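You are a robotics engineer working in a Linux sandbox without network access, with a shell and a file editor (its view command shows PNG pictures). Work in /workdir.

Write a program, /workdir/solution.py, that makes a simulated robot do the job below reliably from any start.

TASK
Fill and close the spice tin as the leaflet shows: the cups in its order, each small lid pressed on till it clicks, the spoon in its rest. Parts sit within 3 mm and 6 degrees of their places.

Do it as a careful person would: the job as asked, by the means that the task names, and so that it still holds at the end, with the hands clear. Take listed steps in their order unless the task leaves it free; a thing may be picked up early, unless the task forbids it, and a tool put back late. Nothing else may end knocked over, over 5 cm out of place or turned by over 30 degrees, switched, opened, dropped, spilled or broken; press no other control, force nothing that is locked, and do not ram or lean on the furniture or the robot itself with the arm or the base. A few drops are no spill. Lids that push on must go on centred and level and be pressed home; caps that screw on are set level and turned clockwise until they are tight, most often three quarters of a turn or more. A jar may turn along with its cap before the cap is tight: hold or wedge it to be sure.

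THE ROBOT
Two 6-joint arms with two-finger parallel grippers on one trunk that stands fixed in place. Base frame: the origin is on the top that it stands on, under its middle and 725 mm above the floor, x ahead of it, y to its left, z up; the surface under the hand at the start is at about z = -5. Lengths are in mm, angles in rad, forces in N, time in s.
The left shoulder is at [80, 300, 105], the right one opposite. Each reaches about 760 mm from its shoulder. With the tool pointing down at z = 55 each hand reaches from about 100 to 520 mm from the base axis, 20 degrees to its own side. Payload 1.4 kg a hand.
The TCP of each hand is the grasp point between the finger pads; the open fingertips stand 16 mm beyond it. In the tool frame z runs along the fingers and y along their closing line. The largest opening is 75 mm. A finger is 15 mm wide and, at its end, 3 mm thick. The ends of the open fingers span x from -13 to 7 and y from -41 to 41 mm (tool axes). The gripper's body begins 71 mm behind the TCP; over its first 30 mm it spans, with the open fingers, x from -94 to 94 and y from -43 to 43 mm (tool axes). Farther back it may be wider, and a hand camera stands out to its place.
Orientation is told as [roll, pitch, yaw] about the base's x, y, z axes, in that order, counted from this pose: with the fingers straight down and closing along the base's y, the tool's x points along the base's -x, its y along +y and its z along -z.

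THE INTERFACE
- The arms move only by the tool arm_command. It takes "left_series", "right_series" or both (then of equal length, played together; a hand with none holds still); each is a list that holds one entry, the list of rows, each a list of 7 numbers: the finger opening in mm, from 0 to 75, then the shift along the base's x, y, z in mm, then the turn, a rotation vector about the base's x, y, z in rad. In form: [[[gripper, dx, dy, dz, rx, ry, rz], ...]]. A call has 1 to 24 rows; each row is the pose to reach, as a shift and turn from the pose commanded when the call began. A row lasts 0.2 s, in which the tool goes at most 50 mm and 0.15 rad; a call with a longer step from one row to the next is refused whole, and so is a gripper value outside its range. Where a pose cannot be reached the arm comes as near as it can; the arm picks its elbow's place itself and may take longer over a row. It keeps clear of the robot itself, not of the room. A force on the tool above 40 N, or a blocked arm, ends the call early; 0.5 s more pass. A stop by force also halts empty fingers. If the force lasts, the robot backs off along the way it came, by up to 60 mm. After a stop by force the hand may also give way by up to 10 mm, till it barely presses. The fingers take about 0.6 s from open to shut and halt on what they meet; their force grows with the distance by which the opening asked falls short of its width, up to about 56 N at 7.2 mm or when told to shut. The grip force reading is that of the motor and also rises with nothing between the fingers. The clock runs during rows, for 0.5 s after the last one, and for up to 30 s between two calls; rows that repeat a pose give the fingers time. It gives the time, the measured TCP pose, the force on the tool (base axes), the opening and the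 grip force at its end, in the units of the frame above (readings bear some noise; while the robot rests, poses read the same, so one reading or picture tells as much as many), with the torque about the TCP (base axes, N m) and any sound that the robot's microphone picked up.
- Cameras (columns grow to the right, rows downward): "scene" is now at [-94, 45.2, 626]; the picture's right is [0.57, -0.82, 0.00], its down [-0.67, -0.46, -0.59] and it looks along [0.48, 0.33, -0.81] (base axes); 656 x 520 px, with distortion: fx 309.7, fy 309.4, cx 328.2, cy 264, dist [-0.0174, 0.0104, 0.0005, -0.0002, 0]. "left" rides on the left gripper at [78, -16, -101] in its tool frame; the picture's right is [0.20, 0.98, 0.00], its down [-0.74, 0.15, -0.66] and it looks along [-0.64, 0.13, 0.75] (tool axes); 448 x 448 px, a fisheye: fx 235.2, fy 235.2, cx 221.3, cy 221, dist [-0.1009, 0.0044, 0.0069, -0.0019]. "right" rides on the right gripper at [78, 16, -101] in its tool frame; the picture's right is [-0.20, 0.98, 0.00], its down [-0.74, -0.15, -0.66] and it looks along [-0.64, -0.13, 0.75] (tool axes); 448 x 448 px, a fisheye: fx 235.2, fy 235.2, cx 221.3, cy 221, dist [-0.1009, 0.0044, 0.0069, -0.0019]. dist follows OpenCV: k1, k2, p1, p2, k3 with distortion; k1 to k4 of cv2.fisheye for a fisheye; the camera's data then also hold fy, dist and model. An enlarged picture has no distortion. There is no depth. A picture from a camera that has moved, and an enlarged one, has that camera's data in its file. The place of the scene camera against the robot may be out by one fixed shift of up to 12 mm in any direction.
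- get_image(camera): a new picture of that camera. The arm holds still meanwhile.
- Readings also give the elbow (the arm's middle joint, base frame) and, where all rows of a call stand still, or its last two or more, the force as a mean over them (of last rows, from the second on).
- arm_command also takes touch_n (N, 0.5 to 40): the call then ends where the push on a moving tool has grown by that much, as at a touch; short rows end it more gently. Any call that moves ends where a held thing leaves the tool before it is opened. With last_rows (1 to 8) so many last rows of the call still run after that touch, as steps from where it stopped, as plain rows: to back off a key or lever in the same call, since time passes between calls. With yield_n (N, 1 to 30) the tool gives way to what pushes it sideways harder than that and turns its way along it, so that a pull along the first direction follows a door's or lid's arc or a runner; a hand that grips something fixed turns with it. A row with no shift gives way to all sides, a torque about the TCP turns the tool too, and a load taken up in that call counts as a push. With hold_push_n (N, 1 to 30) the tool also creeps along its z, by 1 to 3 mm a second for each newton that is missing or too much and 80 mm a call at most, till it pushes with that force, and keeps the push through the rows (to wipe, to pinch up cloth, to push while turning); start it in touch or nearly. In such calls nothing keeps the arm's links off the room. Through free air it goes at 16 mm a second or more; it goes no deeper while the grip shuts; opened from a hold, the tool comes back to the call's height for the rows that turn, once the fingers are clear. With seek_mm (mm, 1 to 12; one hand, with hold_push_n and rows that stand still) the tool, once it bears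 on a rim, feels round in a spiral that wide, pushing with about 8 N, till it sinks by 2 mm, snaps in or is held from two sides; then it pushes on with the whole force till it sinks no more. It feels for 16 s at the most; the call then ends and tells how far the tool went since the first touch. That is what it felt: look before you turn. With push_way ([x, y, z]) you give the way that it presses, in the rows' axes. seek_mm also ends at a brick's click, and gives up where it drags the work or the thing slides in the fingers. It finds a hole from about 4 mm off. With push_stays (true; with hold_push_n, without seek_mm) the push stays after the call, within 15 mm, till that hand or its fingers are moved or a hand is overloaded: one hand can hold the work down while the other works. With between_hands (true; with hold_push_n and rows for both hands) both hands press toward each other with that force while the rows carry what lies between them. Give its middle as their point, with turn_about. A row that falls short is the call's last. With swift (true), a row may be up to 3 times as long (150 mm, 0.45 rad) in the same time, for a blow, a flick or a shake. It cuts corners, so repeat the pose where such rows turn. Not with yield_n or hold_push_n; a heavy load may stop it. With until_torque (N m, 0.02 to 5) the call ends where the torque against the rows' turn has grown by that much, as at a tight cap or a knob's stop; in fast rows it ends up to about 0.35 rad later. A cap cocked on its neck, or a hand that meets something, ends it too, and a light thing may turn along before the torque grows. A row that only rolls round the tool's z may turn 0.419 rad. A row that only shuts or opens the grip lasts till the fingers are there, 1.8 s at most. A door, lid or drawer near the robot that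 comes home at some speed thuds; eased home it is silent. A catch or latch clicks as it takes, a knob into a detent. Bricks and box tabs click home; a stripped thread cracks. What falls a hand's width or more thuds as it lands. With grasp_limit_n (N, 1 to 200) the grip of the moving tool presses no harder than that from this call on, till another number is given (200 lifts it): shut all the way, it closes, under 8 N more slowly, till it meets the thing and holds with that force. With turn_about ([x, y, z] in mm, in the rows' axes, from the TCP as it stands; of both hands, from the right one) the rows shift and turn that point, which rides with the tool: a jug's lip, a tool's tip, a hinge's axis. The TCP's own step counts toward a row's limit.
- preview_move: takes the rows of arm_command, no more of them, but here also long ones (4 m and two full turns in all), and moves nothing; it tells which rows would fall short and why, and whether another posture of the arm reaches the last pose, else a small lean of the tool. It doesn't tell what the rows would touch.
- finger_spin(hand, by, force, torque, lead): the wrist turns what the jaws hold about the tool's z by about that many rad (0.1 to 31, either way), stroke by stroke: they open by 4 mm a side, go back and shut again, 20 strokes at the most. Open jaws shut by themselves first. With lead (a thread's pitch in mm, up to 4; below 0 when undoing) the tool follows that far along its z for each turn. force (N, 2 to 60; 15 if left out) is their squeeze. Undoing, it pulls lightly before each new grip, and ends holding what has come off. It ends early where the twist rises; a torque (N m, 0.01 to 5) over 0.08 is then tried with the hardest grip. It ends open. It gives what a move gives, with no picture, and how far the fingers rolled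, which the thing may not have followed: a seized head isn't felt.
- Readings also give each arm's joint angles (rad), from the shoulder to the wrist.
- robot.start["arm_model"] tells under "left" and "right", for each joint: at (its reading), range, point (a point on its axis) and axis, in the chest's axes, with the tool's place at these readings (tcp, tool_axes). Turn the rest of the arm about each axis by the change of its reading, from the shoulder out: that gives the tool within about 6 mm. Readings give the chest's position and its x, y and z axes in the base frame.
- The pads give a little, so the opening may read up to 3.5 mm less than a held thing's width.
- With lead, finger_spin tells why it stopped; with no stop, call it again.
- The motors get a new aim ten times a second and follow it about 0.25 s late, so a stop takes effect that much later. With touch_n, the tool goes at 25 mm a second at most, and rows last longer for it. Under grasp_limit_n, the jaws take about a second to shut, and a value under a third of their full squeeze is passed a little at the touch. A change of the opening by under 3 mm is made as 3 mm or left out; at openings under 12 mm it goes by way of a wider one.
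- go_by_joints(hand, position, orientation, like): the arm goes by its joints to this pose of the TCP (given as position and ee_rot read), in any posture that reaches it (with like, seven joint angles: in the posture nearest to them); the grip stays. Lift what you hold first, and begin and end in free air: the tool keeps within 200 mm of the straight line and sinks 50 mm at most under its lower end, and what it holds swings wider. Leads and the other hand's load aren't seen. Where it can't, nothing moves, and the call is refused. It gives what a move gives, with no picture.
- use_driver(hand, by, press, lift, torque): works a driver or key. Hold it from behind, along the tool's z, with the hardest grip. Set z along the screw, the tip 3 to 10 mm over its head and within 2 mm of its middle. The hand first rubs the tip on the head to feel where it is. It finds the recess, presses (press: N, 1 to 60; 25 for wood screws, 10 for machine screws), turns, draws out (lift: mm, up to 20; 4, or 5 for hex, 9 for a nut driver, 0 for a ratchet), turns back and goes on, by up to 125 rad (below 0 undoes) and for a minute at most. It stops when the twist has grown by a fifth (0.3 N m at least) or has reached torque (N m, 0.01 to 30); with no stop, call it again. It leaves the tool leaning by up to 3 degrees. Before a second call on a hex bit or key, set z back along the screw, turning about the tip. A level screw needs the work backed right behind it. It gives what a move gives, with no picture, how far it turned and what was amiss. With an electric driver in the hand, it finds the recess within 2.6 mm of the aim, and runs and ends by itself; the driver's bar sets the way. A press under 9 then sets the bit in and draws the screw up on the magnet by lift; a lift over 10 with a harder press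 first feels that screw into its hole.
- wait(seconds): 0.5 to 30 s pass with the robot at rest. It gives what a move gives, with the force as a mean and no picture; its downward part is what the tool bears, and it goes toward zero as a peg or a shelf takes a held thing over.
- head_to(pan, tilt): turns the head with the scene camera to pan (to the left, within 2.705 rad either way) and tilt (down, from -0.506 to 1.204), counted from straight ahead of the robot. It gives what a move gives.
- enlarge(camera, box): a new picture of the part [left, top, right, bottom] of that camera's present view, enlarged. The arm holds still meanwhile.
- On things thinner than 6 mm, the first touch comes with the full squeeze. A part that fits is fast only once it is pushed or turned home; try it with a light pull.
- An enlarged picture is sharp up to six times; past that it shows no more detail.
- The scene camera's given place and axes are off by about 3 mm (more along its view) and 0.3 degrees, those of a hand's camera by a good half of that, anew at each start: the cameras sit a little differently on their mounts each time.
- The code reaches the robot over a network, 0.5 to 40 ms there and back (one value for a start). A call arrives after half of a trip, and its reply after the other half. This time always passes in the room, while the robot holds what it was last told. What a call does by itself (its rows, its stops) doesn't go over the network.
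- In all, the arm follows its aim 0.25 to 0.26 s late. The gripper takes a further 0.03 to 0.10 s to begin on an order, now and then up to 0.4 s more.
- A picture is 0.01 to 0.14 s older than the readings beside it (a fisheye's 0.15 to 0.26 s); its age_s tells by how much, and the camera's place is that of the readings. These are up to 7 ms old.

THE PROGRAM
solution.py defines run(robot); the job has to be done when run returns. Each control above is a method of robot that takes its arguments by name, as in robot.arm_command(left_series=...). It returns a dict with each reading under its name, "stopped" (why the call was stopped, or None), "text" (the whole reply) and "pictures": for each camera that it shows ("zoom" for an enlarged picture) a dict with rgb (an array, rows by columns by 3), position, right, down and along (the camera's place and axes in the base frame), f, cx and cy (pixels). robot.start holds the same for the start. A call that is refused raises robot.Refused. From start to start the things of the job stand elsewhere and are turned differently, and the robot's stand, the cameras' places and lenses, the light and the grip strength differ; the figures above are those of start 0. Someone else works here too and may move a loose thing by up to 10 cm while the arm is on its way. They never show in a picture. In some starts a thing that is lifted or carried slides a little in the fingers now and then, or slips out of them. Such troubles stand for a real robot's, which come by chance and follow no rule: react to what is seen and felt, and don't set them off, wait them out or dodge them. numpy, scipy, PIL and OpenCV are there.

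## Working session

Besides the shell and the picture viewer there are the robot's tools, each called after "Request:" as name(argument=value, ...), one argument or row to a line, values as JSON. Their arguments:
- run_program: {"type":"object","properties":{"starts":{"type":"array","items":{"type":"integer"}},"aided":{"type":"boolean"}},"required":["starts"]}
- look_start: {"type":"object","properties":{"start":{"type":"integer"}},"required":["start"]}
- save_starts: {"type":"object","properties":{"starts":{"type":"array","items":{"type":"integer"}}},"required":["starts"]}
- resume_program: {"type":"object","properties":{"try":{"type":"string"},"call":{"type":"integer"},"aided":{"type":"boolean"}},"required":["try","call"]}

Start 0 reads:
time_s: 0.0
left_position: [399.5, 297.8, 115.3]
left_ee_rot: [-0.004, -0.005, 0.002]
left_ft_force: [-0.2, -0.4, 0.4]
left_moment: [-0.01, -0.01, -0.01]
left_opening: 75.1
left_grip_force: 0.0
left_joint angles: [0.003, 0.431, 0.0, 1.337, 1.368, 1.567, 0.005]
left_elbow: [189.8, 298.9, 345.0]
right_position: [398.2, -297.8, 130.8]
right_ee_rot: [0.002, -0.002, -0.002]
right_ft_force: [-0.1, -0.6, -0.3]
right_moment: [-0.02, -0.03, 0.02]
right_opening: 75.1
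right_grip_force: 0.1
right_joint angles: [0.003, 0.435, 0.0, 1.271, 1.435, 1.569, 0.007]
right_elbow: [190.9, -299.0, 344.1]
chest position: [-0.0, 0.1, 104.9]
chest axes: [[1.0, 0.0, 0.0], [0.0, 1.0, 0.0], [0.0, 0.0, 1.0]]
head pan, tilt: [0.6, 0.944]
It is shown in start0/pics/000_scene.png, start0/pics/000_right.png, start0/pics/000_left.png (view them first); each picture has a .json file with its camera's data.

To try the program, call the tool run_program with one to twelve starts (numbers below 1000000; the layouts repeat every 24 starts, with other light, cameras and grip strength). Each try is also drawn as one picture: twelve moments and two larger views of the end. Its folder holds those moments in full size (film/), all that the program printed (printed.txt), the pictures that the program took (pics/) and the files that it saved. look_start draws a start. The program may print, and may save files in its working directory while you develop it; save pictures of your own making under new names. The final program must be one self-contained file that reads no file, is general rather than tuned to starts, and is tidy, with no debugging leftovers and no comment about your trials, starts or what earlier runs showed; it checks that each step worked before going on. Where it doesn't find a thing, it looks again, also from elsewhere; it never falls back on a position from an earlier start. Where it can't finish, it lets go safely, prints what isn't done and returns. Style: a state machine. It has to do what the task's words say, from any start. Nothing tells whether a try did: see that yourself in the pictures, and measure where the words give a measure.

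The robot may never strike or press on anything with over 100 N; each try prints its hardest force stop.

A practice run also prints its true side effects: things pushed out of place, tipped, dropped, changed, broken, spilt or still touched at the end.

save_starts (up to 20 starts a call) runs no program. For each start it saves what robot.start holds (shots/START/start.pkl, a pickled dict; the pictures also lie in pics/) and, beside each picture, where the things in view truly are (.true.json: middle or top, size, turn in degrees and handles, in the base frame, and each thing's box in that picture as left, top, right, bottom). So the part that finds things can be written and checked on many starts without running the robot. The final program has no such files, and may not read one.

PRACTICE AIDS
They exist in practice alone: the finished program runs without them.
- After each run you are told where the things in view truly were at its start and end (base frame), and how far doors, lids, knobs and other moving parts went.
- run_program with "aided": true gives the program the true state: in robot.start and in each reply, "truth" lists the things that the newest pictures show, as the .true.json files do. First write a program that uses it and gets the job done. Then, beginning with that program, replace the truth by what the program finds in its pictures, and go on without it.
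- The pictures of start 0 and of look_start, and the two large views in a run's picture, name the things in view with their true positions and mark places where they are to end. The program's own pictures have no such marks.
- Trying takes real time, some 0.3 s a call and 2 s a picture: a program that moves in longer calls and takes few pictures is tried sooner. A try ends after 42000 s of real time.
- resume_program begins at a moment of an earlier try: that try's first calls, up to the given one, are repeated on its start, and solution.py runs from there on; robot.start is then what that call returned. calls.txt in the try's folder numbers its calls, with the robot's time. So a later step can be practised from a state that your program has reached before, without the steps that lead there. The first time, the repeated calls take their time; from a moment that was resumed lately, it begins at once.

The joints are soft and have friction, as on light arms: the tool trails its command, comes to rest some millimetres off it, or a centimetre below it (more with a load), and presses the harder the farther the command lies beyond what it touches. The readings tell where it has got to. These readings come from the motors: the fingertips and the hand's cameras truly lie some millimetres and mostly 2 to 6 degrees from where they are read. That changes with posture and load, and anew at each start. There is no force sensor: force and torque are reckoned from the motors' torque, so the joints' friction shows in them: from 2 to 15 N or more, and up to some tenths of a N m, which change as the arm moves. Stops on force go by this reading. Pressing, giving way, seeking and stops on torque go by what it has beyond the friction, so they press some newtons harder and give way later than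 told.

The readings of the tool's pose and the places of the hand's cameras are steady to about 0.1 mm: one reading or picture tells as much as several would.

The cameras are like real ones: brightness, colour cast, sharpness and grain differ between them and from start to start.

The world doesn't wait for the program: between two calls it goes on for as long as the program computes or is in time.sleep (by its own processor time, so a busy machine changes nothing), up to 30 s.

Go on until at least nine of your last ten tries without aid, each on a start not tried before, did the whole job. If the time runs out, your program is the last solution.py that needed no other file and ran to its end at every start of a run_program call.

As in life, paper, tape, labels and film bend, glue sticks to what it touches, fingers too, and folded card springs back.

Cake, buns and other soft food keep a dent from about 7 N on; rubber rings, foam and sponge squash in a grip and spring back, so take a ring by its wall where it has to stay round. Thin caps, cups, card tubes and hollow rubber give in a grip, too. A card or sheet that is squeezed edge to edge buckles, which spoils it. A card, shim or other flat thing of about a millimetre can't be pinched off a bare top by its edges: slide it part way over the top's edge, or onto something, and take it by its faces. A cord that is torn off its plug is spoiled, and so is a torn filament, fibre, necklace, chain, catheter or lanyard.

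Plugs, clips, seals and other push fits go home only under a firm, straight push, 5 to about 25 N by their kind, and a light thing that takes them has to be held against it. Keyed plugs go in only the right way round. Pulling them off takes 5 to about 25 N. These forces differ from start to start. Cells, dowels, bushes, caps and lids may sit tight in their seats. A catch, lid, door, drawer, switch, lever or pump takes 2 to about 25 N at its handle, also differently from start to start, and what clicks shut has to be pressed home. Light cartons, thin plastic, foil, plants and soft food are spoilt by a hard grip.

```bash
cd /workdir && ls -laR . | head -50 && cat start0/pics/*.json; nproc; free -g; python3 -c "import cv2, scipy, numpy; print(cv2.__version__, scipy.__version__, numpy.__version__)"
```

```text
.:
total 16
drwxr-xr-x  4 agent agent 4096 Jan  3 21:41 .
drwxr-xr-x 22 root  root  4096 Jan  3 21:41 ..
drwxr-xr-x  2 agent agent 4096 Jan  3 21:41 pics
drwxr-xr-x  3 agent agent 4096 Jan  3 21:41 start0

./pics:
total 8
drwxr-xr-x 2 agent agent 4096 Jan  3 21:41 .
drwxr-xr-x 4 agent agent 4096 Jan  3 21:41 ..

./start0:
total 12
drwxr-xr-x 3 agent agent 4096 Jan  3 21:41 .
drwxr-xr-x 4 agent agent 4096 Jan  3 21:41 ..
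drwxr-xr-x 2 agent agent 4096 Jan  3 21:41 pics

./start0/pics:
total 1028
drwxr-xr-x 2 agent agent   4096 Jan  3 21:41 .
drwxr-xr-x 3 agent agent   4096 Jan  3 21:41 ..
-rw-r--r-- 1 agent agent    273 Jan  1  1970 000_left.json
-rw-r--r-- 1 agent agent 256523 Jan  1  1970 000_left.png
-rw-r--r-- 1 agent agent    274 Jan  1  1970 000_right.json
-rw-r--r-- 1 agent agent 246901 Jan  1  1970 000_right.png
-rw-r--r-- 1 agent agent    272 Jan  1  1970 000_scene.json
-rw-r--r-- 1 agent agent 521385 Jan  1  1970 000_scene.png
{"position": [320.4, 282.8, 215.7], "right": [-0.2025, 0.9793, -0.0048], "down": [0.7344, 0.1551, 0.6608], "along": [0.6478, 0.1304, -0.7506], "f": 235.2, "cx": 221.3, "cy": 221.0, "fy": 235.2, "dist": [-0.1009, 0.0044, 0.0069, -0.0019], "model": "fisheye", "age_s": 0.201}{"position": [321.4, -281.0, 231.0], "right": [0.2062, 0.9785, 0.0036], "down": [0.7369, -0.1576, 0.6574], "along": [0.6438, -0.1329, -0.7536], "f": 235.2, "cx": 221.3, "cy": 221.0, "fy": 235.2, "dist": [-0.1009, 0.0044, 0.0069, -0.0019], "model": "fisheye", "age_s": 0.198}{"position": [-94.0, 45.2, 626.0], "right": [0.5651, -0.825, 0.0], "down": [-0.6686, -0.4579, -0.5859], "along": [0.4834, 0.3311, -0.8104], "f": 309.7, "cx": 328.2, "cy": 264.0, "fy": 309.4, "dist": [-0.0174, 0.0104, 0.0005, -0.0002, 0], "model": "radial", "age_s": 0.021}2
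               total        used        free      shared  buff/cache   available
Mem:               3           0           3           0           0           3
Swap:              0           0           0
4.12.0 1.16.1 2.3.5
```

View /workdir/start0/pics/000_scene.png

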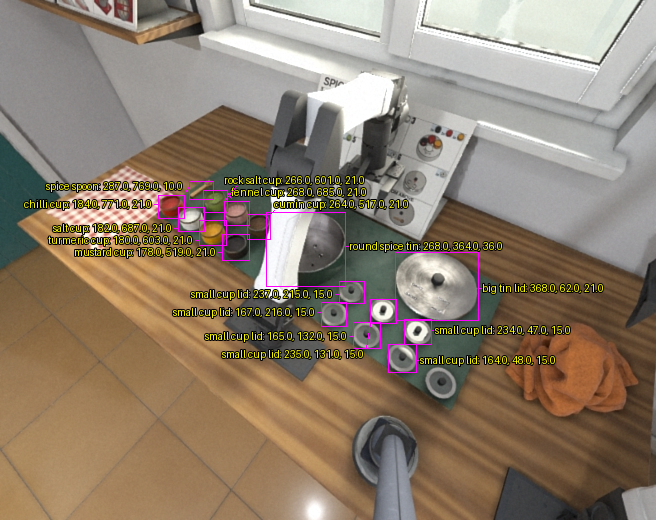

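View /workdir/start0/pics/000_left.png

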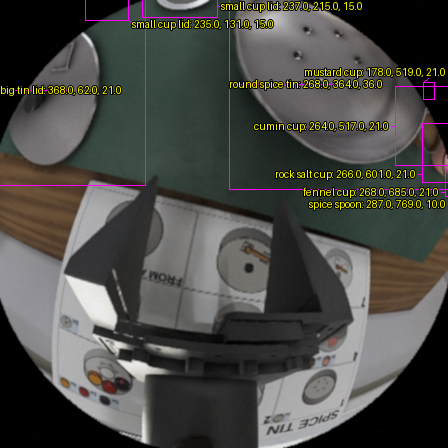

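View /workdir/start0/pics/000_right.png

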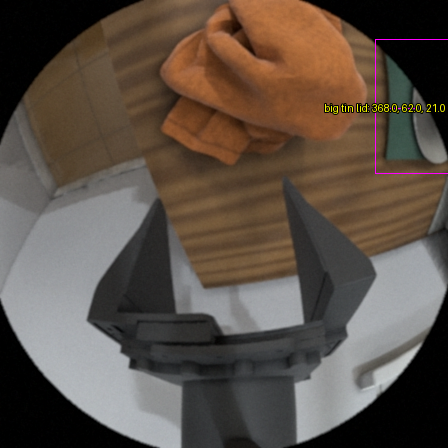

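Request:
save_starts(
  starts=[0,1,2,3,4,5,6,7,8,9,10,11],
)

```text
shots/0: start.pkl, pics/000_scene.true.json, pics/000_right.true.json, pics/000_left.true.json
shots/1: start.pkl, pics/000_scene.true.json, pics/000_right.true.json, pics/000_left.true.json
shots/2: start.pkl, pics/000_scene.true.json, pics/000_right.true.json, pics/000_left.true.json
shots/3: start.pkl, pics/000_scene.true.json, pics/000_right.true.json, pics/000_left.true.json
shots/4: start.pkl, pics/000_scene.true.json, pics/000_right.true.json, pics/000_left.true.json
shots/5: start.pkl, pics/000_scene.true.json, pics/000_right.true.json, pics/000_left.true.json
shots/6: start.pkl, pics/000_scene.true.json, pics/000_right.true.json, pics/000_left.true.json
shots/7: start.pkl, pics/000_scene.true.json, pics/000_right.true.json, pics/000_left.true.json
shots/8: start.pkl, pics/000_scene.true.json, pics/000_right.true.json, pics/000_left.true.json
shots/9: start.pkl, pics/000_scene.true.json, pics/000_right.true.json, pics/000_left.true.json
start 10: the simulator could not run this start; take another
shots/11: start.pkl, pics/000_scene.true.json, pics/000_right.true.json, pics/000_left.true.json
```

```bash
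cd /workdir && ls shots/0/pics; cat shots/0/pics/000_scene.true.json; echo; python3 -c "
import pickle
d=pickle.load(open('shots/0/start.pkl','rb'))
for k,v in d.items():
    if k=='pictures':
        for c,p in v.items(): print(c,{a:(b.shape if a=='rgb' else b) for a,b in p.items()})
    else: print(k,repr(v))
"
python3 -c "
from PIL import Image
import glob
ids=[0,1,2,3,4,5,6,7,8,9,11]
for n,g in enumerate([ids[:6],ids[6:]]):
    W=Image.new('RGB',(656*3,520*2))
    for i,s in enumerate(g):
        W.paste(Image.open(f'shots/{s}/pics/000_scene.png'),((i%3)*656,(i//3)*520))
    W.save(f'pics/m{n}.png')
"
```

```text
000_left.json
000_left.png
000_left.true.json
000_right.json
000_right.png
000_right.true.json
000_scene.json
000_scene.png
000_scene.true.json
{"time_s": 0.0, "things": [{"name": "round spice tin", "centre": [268.0, 364.0, 36.0], "size": [188.0, 188.0, 64.0], "yaw": -91.0, "tilt": 0, "foot_top_z": [4.0, 68.0], "box": [266, 212, 345, 286]}, {"name": "salt cup", "centre": [182.0, 687.0, 21.0], "size": [58.0, 58.0, 34.0], "yaw": -91.0, "tilt": 0, "foot_top_z": [4.0, 38.0], "box": [178, 207, 204, 231]}, {"name": "turmeric cup", "centre": [180.0, 603.0, 21.0], "size": [58.0, 58.0, 34.0], "yaw": -91.0, "tilt": 0, "foot_top_z": [4.0, 38.0], "box": [199, 220, 226, 245]}, {"name": "chilli cup", "centre": [184.0, 771.0, 21.0], "size": [58.0, 58.0, 34.0], "yaw": -91.0, "tilt": 0, "foot_top_z": [4.0, 38.0], "box": [158, 195, 184, 218]}, {"name": "mustard cup", "centre": [178.0, 519.0, 21.0], "size": [58.0, 58.0, 34.0], "yaw": -91.0, "tilt": 0, "foot_top_z": [4.0, 38.0], "box": [222, 234, 249, 260]}, {"name": "fennel cup", "centre": [268.0, 685.0, 21.0], "size": [58.0, 58.0, 34.0], "yaw": -91.0, "tilt": 0, "foot_top_z": [4.0, 38.0], "box": [203, 190, 227, 212]}, {"name":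 "cumin cup", "centre": [264.0, 517.0, 21.0], "size": [58.0, 58.0, 34.0], "yaw": -91.0, "tilt": 0, "foot_top_z": [4.0, 38.0], "box": [247, 214, 270, 239]}, {"name": "rock salt cup", "centre": [266.0, 601.0, 21.0], "size": [58.0, 58.0, 34.0], "yaw": -91.0, "tilt": 0, "foot_top_z": [4.0, 38.0], "box": [224, 201, 249, 225]}, {"name": "big tin lid", "centre": [368.0, 62.0, 21.0], "size": [190.0, 190.0, 33.0], "yaw": -91.0, "tilt": 0, "foot_top_z": [4.0, 37.0], "box": [395, 252, 478, 320]}, {"name": "spice spoon", "centre": [287.0, 769.0, 10.0], "size": [82.0, 24.0, 11.0], "yaw": -1.0, "tilt": 0, "foot_top_z": [4.0, 15.0], "box": [189, 181, 213, 199]}, {"name": "small cup lid", "centre": [167.0, 216.0, 15.0], "size": [57.0, 57.0, 21.0], "yaw": -91.0, "tilt": 0, "foot_top_z": [4.0, 25.0], "box": [321, 302, 346, 326]}, {"name": "small cup lid", "centre": [237.0, 215.0, 15.0], "size": [57.0, 57.0, 21.0], "yaw": -91.0, "tilt": 0, "foot_top_z": [4.0, 25.0], "box": [339, 281, 364, 303]}, {"name": "small cup lid", "centre": [165.0, 132.0, 15.0], "size": [57.0, 57.0, 21.0], "yaw": -91.0, "tilt": 0, "foot_top_z": [4.0, 25.0], "box": [353, 322, 380, 348]}, {"name": "small cup lid", "centre": [235.0, 131.0, 15.0], "size": [57.0, 57.0, 21.0], "yaw": -91.0, "tilt": 0, "foot_top_z": [4.0, 25.0], "box": [370, 299, 396, 323]}, {"name": "small cup lid", "centre": [164.0, 48.0, 15.0], "size": [57.0, 57.0, 21.0], "yaw": -91.0, "tilt": 0, "foot_top_z": [4.0, 25.0], "box": [388, 344, 416, 372]}, {"name": "small cup lid", "centre": [234.0, 47.0, 15.0], "size": [57.0, 57.0, 21.0], "yaw": -91.0, "tilt": 0, "foot_top_z": [4.0, 25.0], "box": [404, 319, 431, 344]}]}
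stopped None
text 'time_s: 0.0\nleft_position: [399.5, 297.8, 115.3]\nleft_ee_rot: [-0.004, -0.005, 0.002]\nleft_ft_force: [-0.2, -0.4, 0.4]\nleft_moment: [-0.01, -0.01, -0.01]\nleft_opening: 75.1\nleft_grip_force: 0.0\nleft_joint angles: [0.003, 0.431, 0.0, 1.337, 1.368, 1.567, 0.005]\nleft_elbow: [189.8, 298.9, 345.0]\nright_position: [398.2, -297.8, 130.8]\nright_ee_rot: [0.002, -0.002, -0.002]\nright_ft_force: [-0.1, -0.6, -0.3]\nright_moment: [-0.02, -0.03, 0.02]\nright_opening: 75.1\nright_grip_force: 0.1\nright_joint angles: [0.003, 0.435, 0.0, 1.271, 1.435, 1.569, 0.007]\nright_elbow: [190.9, -299.0, 344.1]\nchest position: [-0.0, 0.1, 104.9]\nchest axes: [[1.0, 0.0, 0.0], [0.0, 1.0, 0.0], [0.0, 0.0, 1.0]]\nhead pan, tilt: [0.6, 0.944]'
time_s 0.0
left_position [399.5, 297.8, 115.3]
left_ee_rot [-0.004, -0.005, 0.002]
left_ft_force [-0.2, -0.4, 0.4]
left_moment [-0.01, -0.01, -0.01]
left_opening 75.1
left_grip_force 0.0
left_joint angles [0.003, 0.431, 0.0, 1.337, 1.368, 1.567, 0.005]
left_elbow [189.8, 298.9, 345.0]
right_position [398.2, -297.8, 130.8]
right_ee_rot [0.002, -0.002, -0.002]
right_ft_force [-0.1, -0.6, -0.3]
right_moment [-0.02, -0.03, 0.02]
right_opening 75.1
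right_grip_force 0.1
right_joint angles [0.003, 0.435, 0.0, 1.271, 1.435, 1.569, 0.007]
right_elbow [190.9, -299.0, 344.1]
chest position [-0.0, 0.1, 104.9]
chest axes [[1.0, 0.0, 0.0], [0.0, 1.0, 0.0], [0.0, 0.0, 1.0]]
head pan, tilt [0.6, 0.944]
scene {'position': array([-94. ,  45.2, 626. ]), 'right': array([ 0.5651, -0.825 ,  0.    ]), 'down': array([-0.6686, -0.4579, -0.5859]), 'along': array([ 0.4834,  0.3311, -0.8104]), 'f': 309.7, 'cx': 328.2, 'cy': 264.0, 'fy': 309.4, 'dist': array([-0.0174,  0.0104,  0.0005, -0.0002,  0.    ]), 'model': 'radial', 'age_s': 0.021, 'rgb': (520, 656, 3)}
right {'position': array([ 321.4, -281. ,  231. ]), 'right': array([0.2062, 0.9785, 0.0036]), 'down': array([ 0.7369, -0.1576,  0.6574]), 'along': array([ 0.6438, -0.1329, -0.7536]), 'f': 235.2, 'cx': 221.3, 'cy': 221.0, 'fy': 235.2, 'dist': array([-0.1009,  0.0044,  0.0069, -0.0019]), 'model': 'fisheye', 'age_s': 0.198, 'rgb': (448, 448, 3)}
left {'position': array([320.4, 282.8, 215.7]), 'right': array([-0.2025,  0.9793, -0.0048]), 'down': array([0.7344, 0.1551, 0.6608]), 'along': array([ 0.6478,  0.1304, -0.7506]), 'f': 235.2, 'cx': 221.3, 'cy': 221.0, 'fy': 235.2, 'dist': array([-0.1009,  0.0044,  0.0069, -0.0019]), 'model': 'fisheye', 'age_s': 0.201, 'rgb': (448, 448, 3)}
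arm_model {'left': {'at': [0.00384, 0.43022, 0.0, 1.33745, 1.36781, 1.56643, 0.00489], 'range': [[-2.58309, 3.01942], [-1.53589, 2.05949], [0.0, 0.0], [0.03491, 3.05433], [-1.53589, 1.53589], [0.03491, 3.10669], [-2.05949, 2.05949]], 'point': [[60.0, 300.0, -40.9], [80.0, 299.9, 0.0], [80.0, 299.9, 0.0], [190.1, 299.5, 240.0], [442.1, 298.5, 250.9], [482.1, 298.4, 177.1], [442.8, 298.4, 141.6]], 'axis': [[0.0, 0.0, -1.0], [0.0039, 1.0, 0.0], [0.0, 0.0, 0.0], [0.0039, 1.0, 0.0], [0.0039, 1.0, 0.0], [1.0, -0.0039, 0.0061], [-0.0061, 0.0043, 1.0]], 'slides': [False, False, False, False, False, False, False], 'tcp': [399.6, 297.8, 10.3], 'tool_axes': [[-1.0, -0.0009, -0.0061], [-0.0009, 1.0, -0.0044], [0.0061, -0.0043, -1.0]]}, 'right': {'at': [0.00436, 0.43494, 0.0, 1.2699, 1.43553, 1.56818, 0.00646], 'range': [[-2.58309, 3.01942], [-1.53589, 2.05949], [0.0, 0.0], [0.03491, 3.05433], [-1.53589, 1.53589], [0.03491, 3.10669], [-2.05949, 2.05949]], 'point': [[60.0, -300.0, -40.9], [80.0, -299.9, 0.0], [80.0, -299.9, 0.0], [191.3, -299.4, 239.4], [442.1, -298.3, 266.2], [481.7, -298.2, 192.2], [442.2, -298.3, 156.9]], 'axis': [[0.0, 0.0, 1.0], [-0.0043, 1.0, 0.0], [0.0, 0.0, 0.0], [-0.0043, 1.0, 0.0], [-0.0043, 1.0, 0.0], [-1.0, -0.0043, -0.0012], [0.0012, 0.0026, -1.0]], 'slides': [False, False, False, False, False, False, False], 'tcp': [398.4, -297.8, 25.8], 'tool_axes': [[-1.0, 0.0022, -0.0012], [0.0022, 1.0, 0.0026], [0.0012, 0.0026, -1.0]]}}
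```

View /workdir/pics/m0.png

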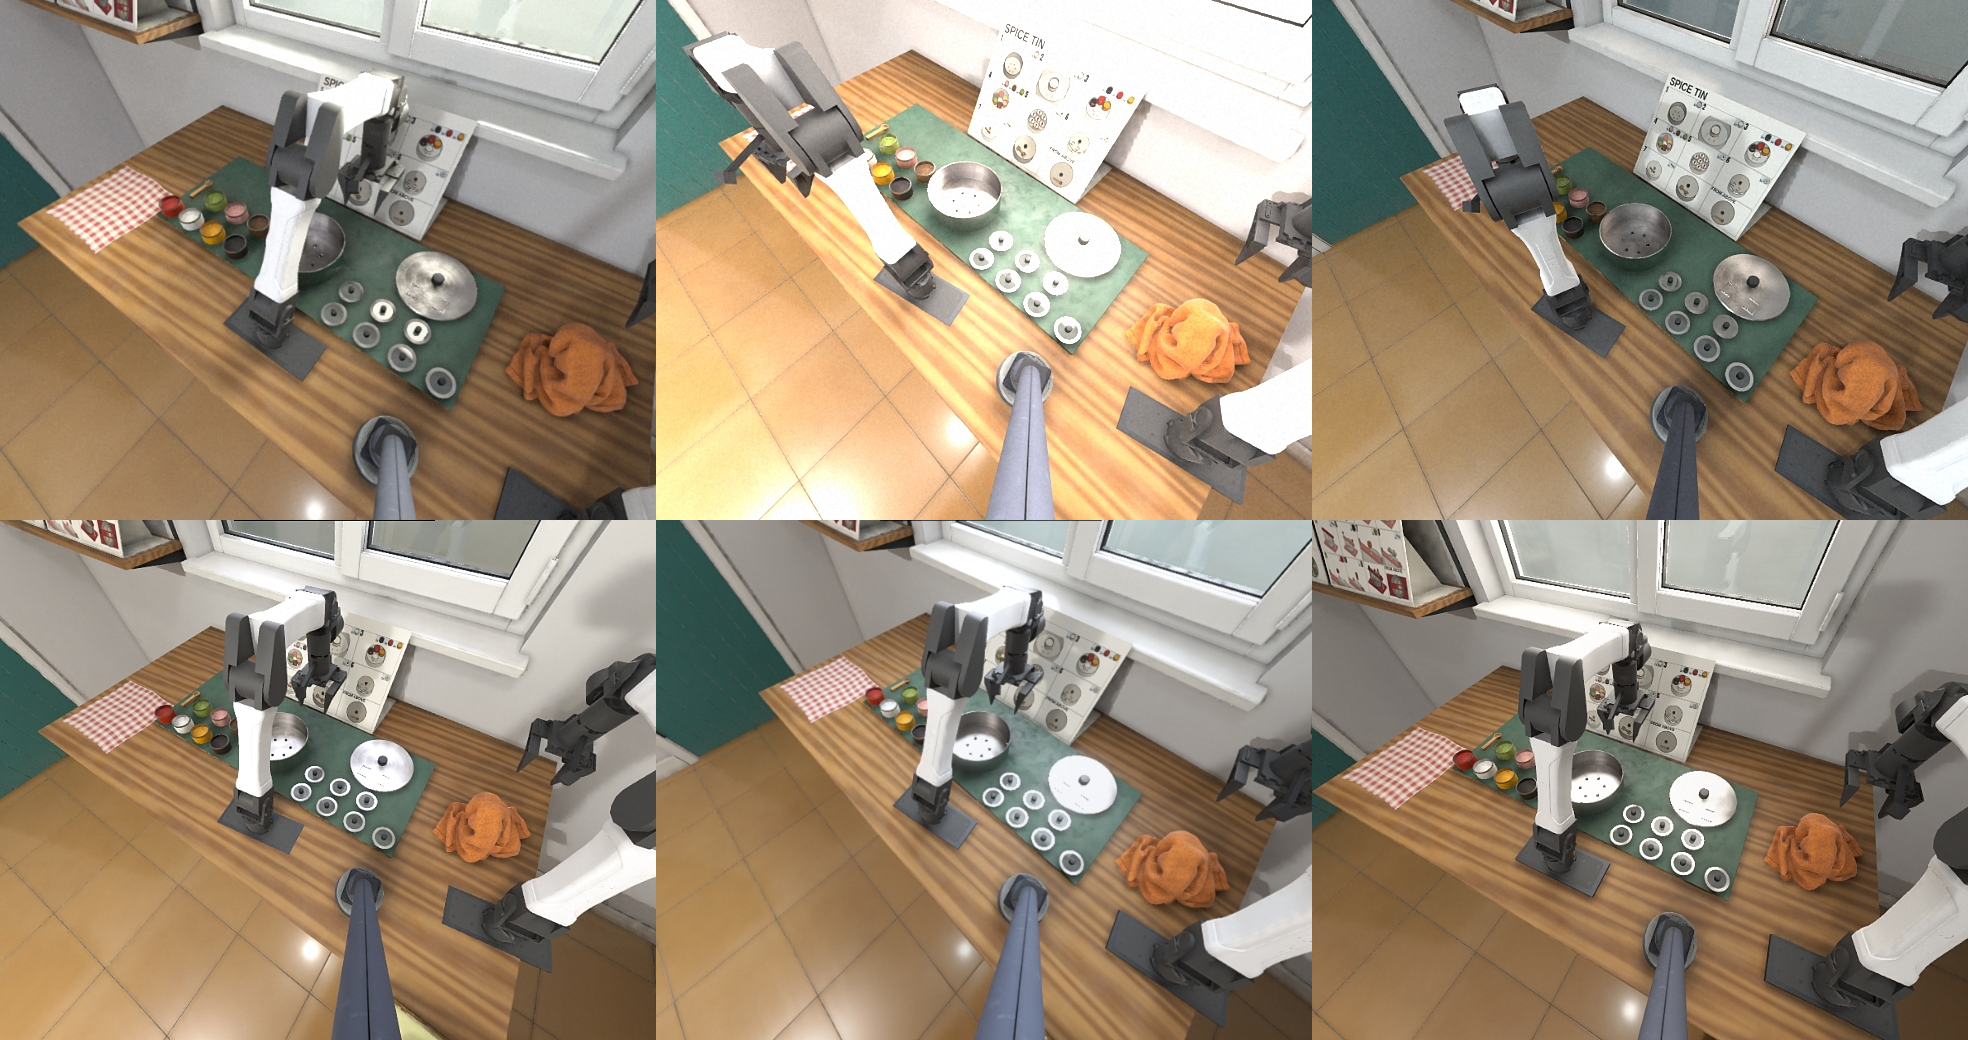

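View /workdir/pics/m1.png

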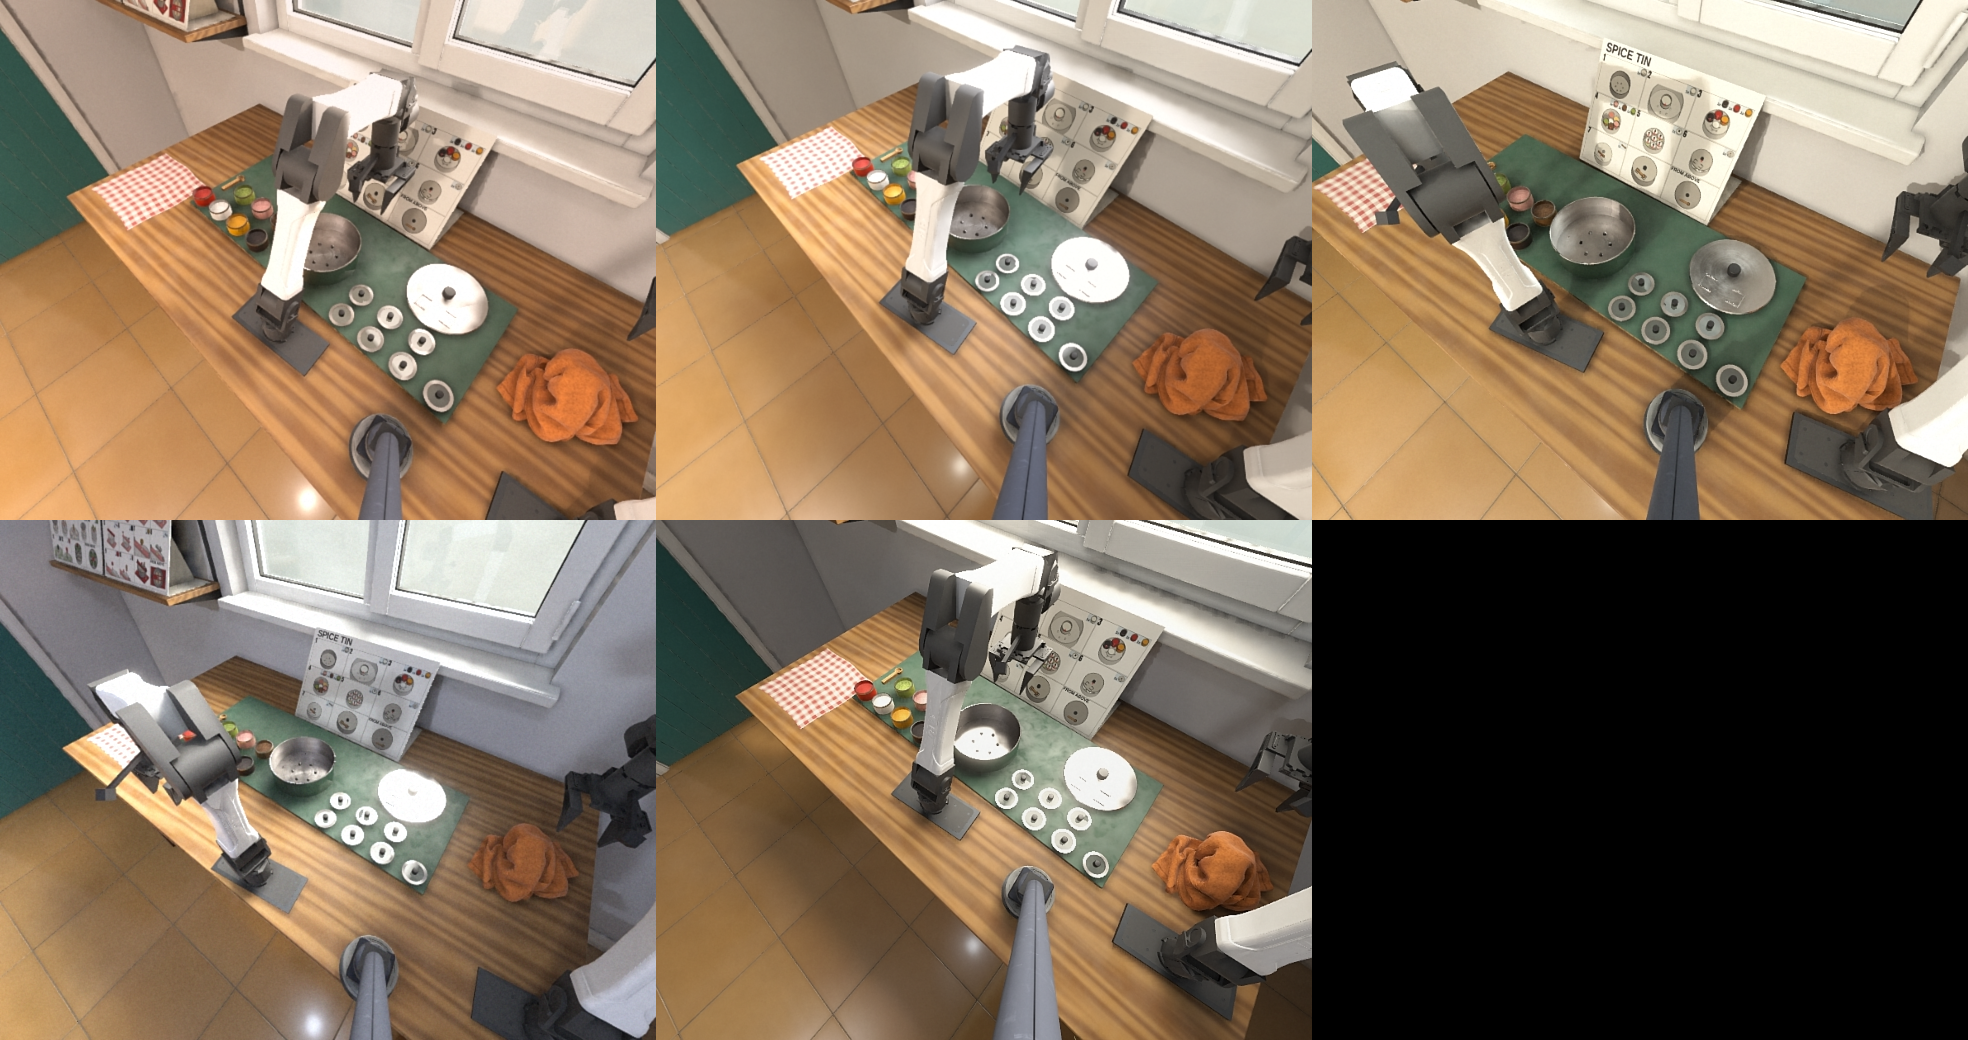

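```bash
cd /workdir && python3 -c "
import json,pickle
for s in [0,1,2,3,4,5,6,7,8,9,11]:
    d=pickle.load(open(f'shots/{s}/start.pkl','rb'))
    p=d['pictures']['scene']
    print(s,d['left_position'],d['left_ee_rot'],d['right_position'],d['head pan, tilt'],p['f'],p['position'],d['pictures']['left']['f'])
    t=json.load(open(f'shots/{s}/pics/000_scene.true.json'))
    print('   ',[(x['name'][:8],x['centre'],x['yaw']) for x in t['things'] if x['name'] in('round spice tin','big tin lid','spice spoon','mustard cup','cumin cup')])
    print('   ',set((x['name'][-7:],tuple(x['size'])) for x in t['things'] if 'cup'!=x['name'][-3:] or 'cumin' in x['name']))
"
cat > solution.py <<'E'
def run(robot):
    r=robot.get_image(camera='scene')
    for box in ([260,30,460,230],[280,35,380,135],[360,70,460,170],[265,95,365,195],[345,130,445,230],[225,185,335,295],[365,225,475,335],[285,260,395,370],[165,155,265,255]):
        r=robot.enlarge(camera='scene',box=box)
        print(r['text'])
        print({k:(v.shape if k=='rgb' else v) for k,v in r['pictures']['zoom'].items()})
E
```

```text
0 [399.5, 297.8, 115.3] [-0.004, -0.005, 0.002] [398.2, -297.8, 130.8] [0.6, 0.944] 309.7 [-94.   45.2 626. ] 235.2
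    [('round sp', [268.0, 364.0, 36.0], -91.0), ('mustard ', [178.0, 519.0, 21.0], -91.0), ('cumin cu', [264.0, 517.0, 21.0], -91.0), ('big tin ', [368.0, 62.0, 21.0], -91.0), ('spice sp', [287.0, 769.0, 10.0], -1.0)]
    {('cup lid', (57.0, 57.0, 21.0)), ('e spoon', (82.0, 24.0, 11.0)), ('tin lid', (190.0, 190.0, 33.0)), ('min cup', (58.0, 58.0, 34.0)), ('ice tin', (188.0, 188.0, 64.0))}
1 [86.1, 642.4, 132.4] [0.007, 0.005, 0.002] [397.8, -298.0, 130.9] [0.539, 1.084] 286.7 [-100.1   35.8  615.5] 235.2
    [('round sp', [316.0, 338.0, 39.0], -102.0), ('mustard ', [258.0, 508.0, 24.0], -102.0), ('cumin cu', [342.0, 489.0, 24.0], -102.0), ('big tin ', [357.0, 22.0, 23.0], -102.0), ('spice sp', [412.0, 732.0, 12.0], -12.0)]
    {('cup lid', (57.0, 57.0, 21.0)), ('e spoon', (82.0, 24.0, 11.0)), ('tin lid', (190.0, 190.0, 33.0)), ('min cup', (58.0, 58.0, 34.0)), ('ice tin', (188.0, 188.0, 64.0))}
2 [158.3, 539.5, 126.2] [0.007, 0.006, 0.002] [398.2, -298.3, 130.5] [0.56, 0.979] 280.8 [-94.3  41.2 623.3] 235.2
    [('round sp', [314.0, 297.0, 38.0], -103.0), ('mustard ', [257.0, 467.0, 23.0], -103.0), ('cumin cu', [341.0, 448.0, 23.0], -103.0), ('big tin ', [352.0, -19.0, 23.0], -103.0), ('spice sp', [413.0, 690.0, 12.0], -13.0)]
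    {('cup lid', (57.0, 57.0, 21.0)), ('e spoon', (82.0, 24.0, 11.0)), ('tin lid', (190.0, 190.0, 33.0)), ('min cup', (58.0, 58.0, 34.0)), ('ice tin', (188.0, 188.0, 64.0))}
3 [398.9, 297.7, 124.1] [-0.003, -0.003, 0.002] [397.6, -298.0, 129.7] [0.415, 1.03] 250.1 [-92.2  29.8 619.5] 235.2
    [('round sp', [297.0, 372.0, 40.0], -98.0), ('mustard ', [226.0, 536.0, 25.0], -98.0), ('cumin cu', [312.0, 524.0, 25.0], -98.0), ('big tin ', [361.0, 60.0, 24.0], -98.0), ('spice sp', [364.0, 771.0, 13.0], -8.0)]
    {('cup lid', (57.0, 57.0, 21.0)), ('e spoon', (82.0, 24.0, 11.0)), ('tin lid', (190.0, 190.0, 33.0)), ('min cup', (58.0, 58.0, 34.0)), ('ice tin', (188.0, 188.0, 64.0))}
4 [398.9, 297.8, 114.3] [-0.003, -0.005, 0.0] [397.8, -298.0, 131.0] [0.585, 1.042] 257.8 [-99.1  40.3 618.5] 235.2
    [('round sp', [303.0, 321.0, 34.0], -100.0), ('mustard ', [239.0, 488.0, 19.0], -100.0), ('cumin cu', [324.0, 473.0, 19.0], -100.0), ('big tin ', [354.0, 7.0, 19.0], -100.0), ('spice sp', [387.0, 717.0, 8.0], -10.0)]
    {('cup lid', (57.0, 57.0, 21.0)), ('e spoon', (82.0, 24.0, 11.0)), ('tin lid', (190.0, 190.0, 33.0)), ('min cup', (58.0, 58.0, 34.0)), ('ice tin', (188.0, 188.0, 64.0))}
5 [397.4, 298.0, 131.5] [-0.002, 0.002, 0.002] [397.5, -298.2, 130.9] [0.417, 0.922] 267.4 [-85.3  33.1 627.9] 235.2
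    [('round sp', [280.0, 341.0, 32.0], -93.0), ('mustard ', [194.0, 498.0, 17.0], -93.0), ('cumin cu', [280.0, 494.0, 17.0], -93.0), ('big tin ', [373.0, 36.0, 16.0], -93.0), ('spice sp', [309.0, 745.0, 5.0], -3.0)]
    {('cup lid', (57.0, 57.0, 21.0)), ('e spoon', (82.0, 24.0, 11.0)), ('tin lid', (190.0, 190.0, 33.0)), ('min cup', (58.0, 58.0, 34.0)), ('ice tin', (188.0, 188.0, 64.0))}
6 [398.9, 297.5, 128.3] [-0.004, -0.003, 0.002] [398.5, -298.1, 130.7] [0.658, 0.951] 299.9 [-97.1  48.7 625.4] 235.2
    [('round sp', [281.0, 346.0, 35.0], -96.0), ('mustard ', [204.0, 508.0, 20.0], -96.0), ('cumin cu', [289.0, 499.0, 20.0], -96.0), ('big tin ', [356.0, 37.0, 19.0], -96.0), ('spice sp', [332.0, 748.0, 8.0], -6.0)]
    {('cup lid', (57.0, 57.0, 21.0)), ('e spoon', (82.0, 24.0, 11.0)), ('tin lid', (190.0, 190.0, 33.0)), ('min cup', (58.0, 58.0, 34.0)), ('ice tin', (188.0, 188.0, 64.0))}
7 [399.0, 297.7, 126.9] [-0.004, -0.004, 0.002] [397.1, -298.5, 129.7] [0.588, 1.004] 295.2 [-96.9  42.1 621.4] 235.2
    [('round sp', [325.0, 351.0, 35.0], -102.0), ('mustard ', [267.0, 520.0, 20.0], -102.0), ('cumin cu', [351.0, 502.0, 20.0], -102.0), ('big tin ', [367.0, 35.0, 20.0], -102.0), ('spice sp', [420.0, 745.0, 9.0], -12.0)]
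    {('cup lid', (57.0, 57.0, 21.0)), ('e spoon', (82.0, 24.0, 11.0)), ('tin lid', (190.0, 190.0, 33.0)), ('min cup', (58.0, 58.0, 34.0)), ('ice tin', (188.0, 188.0, 64.0))}
8 [158.6, 540.0, 131.4] [0.009, 0.003, 0.004] [398.1, -297.6, 130.6] [0.405, 1.011] 328.1 [-90.8  29.6 620.8] 235.2
    [('round sp', [286.0, 302.0, 33.0], -102.0), ('mustard ', [227.0, 471.0, 18.0], -102.0), ('cumin cu', [311.0, 454.0, 18.0], -102.0), ('big tin ', [329.0, -13.0, 17.0], -102.0), ('spice sp', [379.0, 697.0, 6.0], -12.0)]
    {('cup lid', (57.0, 57.0, 21.0)), ('e spoon', (82.0, 24.0, 11.0)), ('tin lid', (190.0, 190.0, 33.0)), ('min cup', (58.0, 58.0, 34.0)), ('ice tin', (188.0, 188.0, 64.0))}
9 [84.4, 551.8, 133.1] [0.007, 0.005, 0.004] [398.7, -298.2, 130.8] [0.476, 0.885] 280.0 [-85.4  38.5 630.9] 235.2
    [('round sp', [375.0, 360.0, 38.0], -98.0), ('mustard ', [305.0, 525.0, 23.0], -98.0), ('cumin cu', [390.0, 513.0, 23.0], -98.0), ('big tin ', [438.0, 48.0, 22.0], -98.0), ('spice sp', [443.0, 760.0, 11.0], -8.0)]
    {('cup lid', (57.0, 57.0, 21.0)), ('e spoon', (82.0, 24.0, 11.0)), ('tin lid', (190.0, 190.0, 33.0)), ('min cup', (58.0, 58.0, 34.0)), ('ice tin', (188.0, 188.0, 64.0))}
11 [398.4, 297.9, 124.5] [-0.004, -0.003, 0.002] [397.6, -298.1, 131.7] [0.585, 1.098] 269.8 [-102.7   37.9  614.6] 235.2
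    [('round sp', [278.0, 291.0, 33.0], -97.0), ('mustard ', [203.0, 453.0, 18.0], -97.0), ('cumin cu', [288.0, 444.0, 18.0], -97.0), ('big tin ', [350.0, -19.0, 17.0], -97.0), ('spice sp', [334.0, 692.0, 6.0], -7.0)]
    {('cup lid', (57.0, 57.0, 21.0)), ('e spoon', (82.0, 24.0, 11.0)), ('tin lid', (190.0, 190.0, 33.0)), ('min cup', (58.0, 58.0, 34.0)), ('ice tin', (188.0, 188.0, 64.0))}
```

Request:
run_program(
  starts=[8],
  aided=true,
)

```text
start 8: the program ran to its end; ended at 0 s after 10 calls; force stops 0; side effects: none; picture: runs/002_start8/film.png
truly, at the start (base frame, mm): round spice tin middle [286.0, 302.0, 33.0], turned -102.0 degrees; salt cup middle [261.0, 636.0, 18.0], turned -102.0 degrees; turmeric cup middle [244.0, 554.0, 18.0], turned -102.0 degrees; chilli cup middle [279.0, 718.0, 18.0], turned -102.0 degrees; mustard cup middle [227.0, 471.0, 18.0], turned -102.0 degrees; fennel cup middle [345.0, 618.0, 18.0], turned -102.0 degrees; cumin cup middle [311.0, 454.0, 18.0], turned -102.0 degrees; rock salt cup middle [328.0, 536.0, 18.0], turned -102.0 degrees; big tin lid middle [329.0, -13.0, 17.0], turned -102.0 degrees; spice spoon middle [379.0, 697.0, 6.0], turned -12.0 degrees; small cup lid middle [160.0, 176.0, 11.0], turned -102.0 degrees; small cup lid middle [229.0, 161.0, 11.0], turned -102.0 degrees; small cup lid middle [143.0, 93.0, 11.0], turned -102.0 degrees; small cup lid middle [211.0, 79.0, 11.0], turned -102.0 degrees; small cup lid middle [125.0, 11.0, 11.0], turned -102.0 degrees; small cup lid middle [194.0, -3.0, 11.0], turned -102.0 degrees
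truly, at the end (base frame, mm): round spice tin middle [286.0, 302.0, 33.0], turned -102.0 degrees; salt cup middle [261.0, 636.0, 18.0], turned -102.0 degrees; turmeric cup middle [244.0, 554.0, 18.0], turned -102.0 degrees; chilli cup middle [279.0, 718.0, 18.0], turned -102.0 degrees; mustard cup middle [227.0, 471.0, 18.0], turned -102.0 degrees; fennel cup middle [345.0, 618.0, 18.0], turned -102.0 degrees; cumin cup middle [311.0, 454.0, 18.0], turned -102.0 degrees; rock salt cup middle [328.0, 536.0, 18.0], turned -102.0 degrees; big tin lid middle [329.0, -13.0, 17.0], turned -102.0 degrees; spice spoon middle [379.0, 697.0, 6.0], turned -12.0 degrees; small cup lid middle [160.0, 176.0, 11.0], turned -102.0 degrees; small cup lid middle [229.0, 161.0, 11.0], turned -102.0 degrees; small cup lid middle [143.0, 93.0, 11.0], turned -102.0 degrees; small cup lid middle [211.0, 79.0, 11.0], turned -102.0 degrees; small cup lid middle [125.0, 11.0, 11.0], turned -102.0 degrees; small cup lid middle [194.0, -3.0, 11.0], turned -102.0 degrees
878,  0.2089, -0.8476]), 'f': 845.3, 'cx': 245.2, 'cy': 608.5, 'age_s': 0.053, 'rgb': (521, 656, 3)}
5.14 times; it has an f, cx and cy of its own
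{'position': array([-90.8,  29.6, 620.8]), 'right': array([ 0.3937, -0.9192,  0.    ]), 'down': array([-0.7791, -0.3337, -0.5307]), 'along': array([ 0.4878,  0.2089, -0.8476]), 'f': 1685.8, 'cx': 318.5, 'cy': 1186.3, 'age_s': 0.05, 'rgb': (521, 656, 3)}
5.14 times; it has an f, cx and cy of its own
{'position': array([-90.8,  29.6, 620.8]), 'right': array([ 0.3937, -0.9192,  0.    ]), 'down': array([-0.7791, -0.3337, -0.5307]), 'along': array([ 0.4878,  0.2089, -0.8476]), 'f': 1685.8, 'cx': -95.0, 'cy': 1005.1, 'age_s': 0.037, 'rgb': (521, 656, 3)}
5.16 times; it has an f, cx and cy of its own
{'position': array([-90.8,  29.6, 620.8]), 'right': array([ 0.3937, -0.9192,  0.    ]), 'down': array([-0.7791, -0.3337, -0.5307]), 'along': array([ 0.4878,  0.2089, -0.8476]), 'f': 1694.1, 'cx': 396.2, 'cy': 877.7, 'age_s': 0.033, 'rgb': (521, 656, 3)}
5.17 times; it has an f, cx and cy of its own
{'position': array([-90.8,  29.6, 620.8]), 'right': array([ 0.3937, -0.9192,  0.    ]), 'down': array([-0.7791, -0.3337, -0.5307]), 'along': array([ 0.4878,  0.2089, -0.8476]), 'f': 1695.6, 'cx': -19.0, 'cy': 696.7, 'age_s': 0.03, 'rgb': (521, 656, 3)}
4.72 times; it has an f, cx and cy of its own
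{'position': array([-90.8,  29.6, 620.8]), 'right': array([ 0.3937, -0.9192,  0.    ]), 'down': array([-0.7791, -0.3337, -0.5307]), 'along': array([ 0.4878,  0.2089, -0.8476]), 'f': 1548.9, 'cx': 556.1, 'cy': 374.4, 'age_s': 0.027, 'rgb': (521, 656, 3)}
4.71 times; it has an f, cx and cy of its own
{'position': array([-90.8,  29.6, 620.8]), 'right': array([ 0.3937, -0.9192,  0.    ]), 'down': array([-0.7791, -0.3337, -0.5307]), 'along': array([ 0.4878,  0.2089, -0.8476]), 'f': 1546.6, 'cx': -106.2, 'cy': 184.9, 'age_s': 0.047, 'rgb': (521, 656, 3)}
4.72 times; it has an f, cx and cy of its own
{'position': array([-90.8,  29.6, 620.8]), 'right': array([ 0.3937, -0.9192,  0.    ]), 'down': array([-0.7791, -0.3337, -0.5307]), 'along': array([ 0.4878,  0.2089, -0.8476]), 'f': 1550.1, 'cx': 271.9, 'cy': 18.7, 'age_s': 0.043, 'rgb': (521, 656, 3)}
5.17 times; it has an f, cx and cy of its own
{'position': array([-90.8,  29.6, 620.8]), 'right': array([ 0.3937, -0.9192,  0.    ]), 'down': array([-0.7791, -0.3337, -0.5307]), 'along': array([ 0.4878,  0.2089, -0.8476]), 'f': 1696.9, 'cx': 915.6, 'cy': 567.6, 'age_s': 0.04, 'rgb': (521, 656, 3)}
```

```bash
cd /workdir && ls -R runs/002_start8 | head -60; cat runs/002_start8/calls.txt
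cat > mont.py <<'E'
import sys
from PIL import Image, ImageDraw
out=sys.argv[1]; cols=int(sys.argv[2]); sc=float(sys.argv[3]); fs=sys.argv[4:]
ims=[Image.open(f).convert('RGB') for f in fs]
ims=[i.resize((int(i.width*sc),int(i.height*sc)),Image.LANCZOS) for i in ims]
w=max(i.width for i in ims);h=max(i.height for i in ims)
rows=(len(ims)+cols-1)//cols
W=Image.new('RGB',(w*cols,h*rows))
for k,(i,f) in enumerate(zip(ims,fs)):
    ImageDraw.Draw(i).text((2,2),f[-28:],fill=(255,255,0))
    W.paste(i,((k%cols)*w,(k//cols)*h))
W.save(out)
E
cd runs/002_start8/pics; python3 ../../../mont.py /workdir/pics/a.png 2 1 $(ls *zoom.png | sed -n 2,5p); python3 ../../../mont.py /workdir/pics/b.png 2 1 $(ls *zoom.png | sed -n 6,9p)
```

```text
runs/002_start8:
calls.txt
film
film.png
pics
printed.txt
solution.py

runs/002_start8/film:
00_0s.png
01_0s.png
02_0s.png
03_0s.png
04_0s.png
05_0s.png
06_0s.png
07_0s.png
08_0s.png
09_0s.png
10_0s.png
11_0s.png

runs/002_start8/pics:
000_left.json
000_left.png
000_right.json
000_right.png
000_scene.json
000_scene.png
001_scene.json
001_scene.png
002_zoom.json
002_zoom.png
003_zoom.json
003_zoom.png
004_zoom.json
004_zoom.png
005_zoom.json
005_zoom.png
006_zoom.json
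006_zoom.png
007_zoom.json
007_zoom.png
008_zoom.json
008_zoom.png
009_zoom.json
009_zoom.png
010_zoom.json
010_zoom.png
1 0.0 s get_image
2 0.1 s enlarge
3 0.1 s enlarge
4 0.1 s enlarge
5 0.1 s enlarge
6 0.2 s enlarge
7 0.2 s enlarge
8 0.2 s enlarge
9 0.2 s enlarge
10 0.3 s enlarge
```

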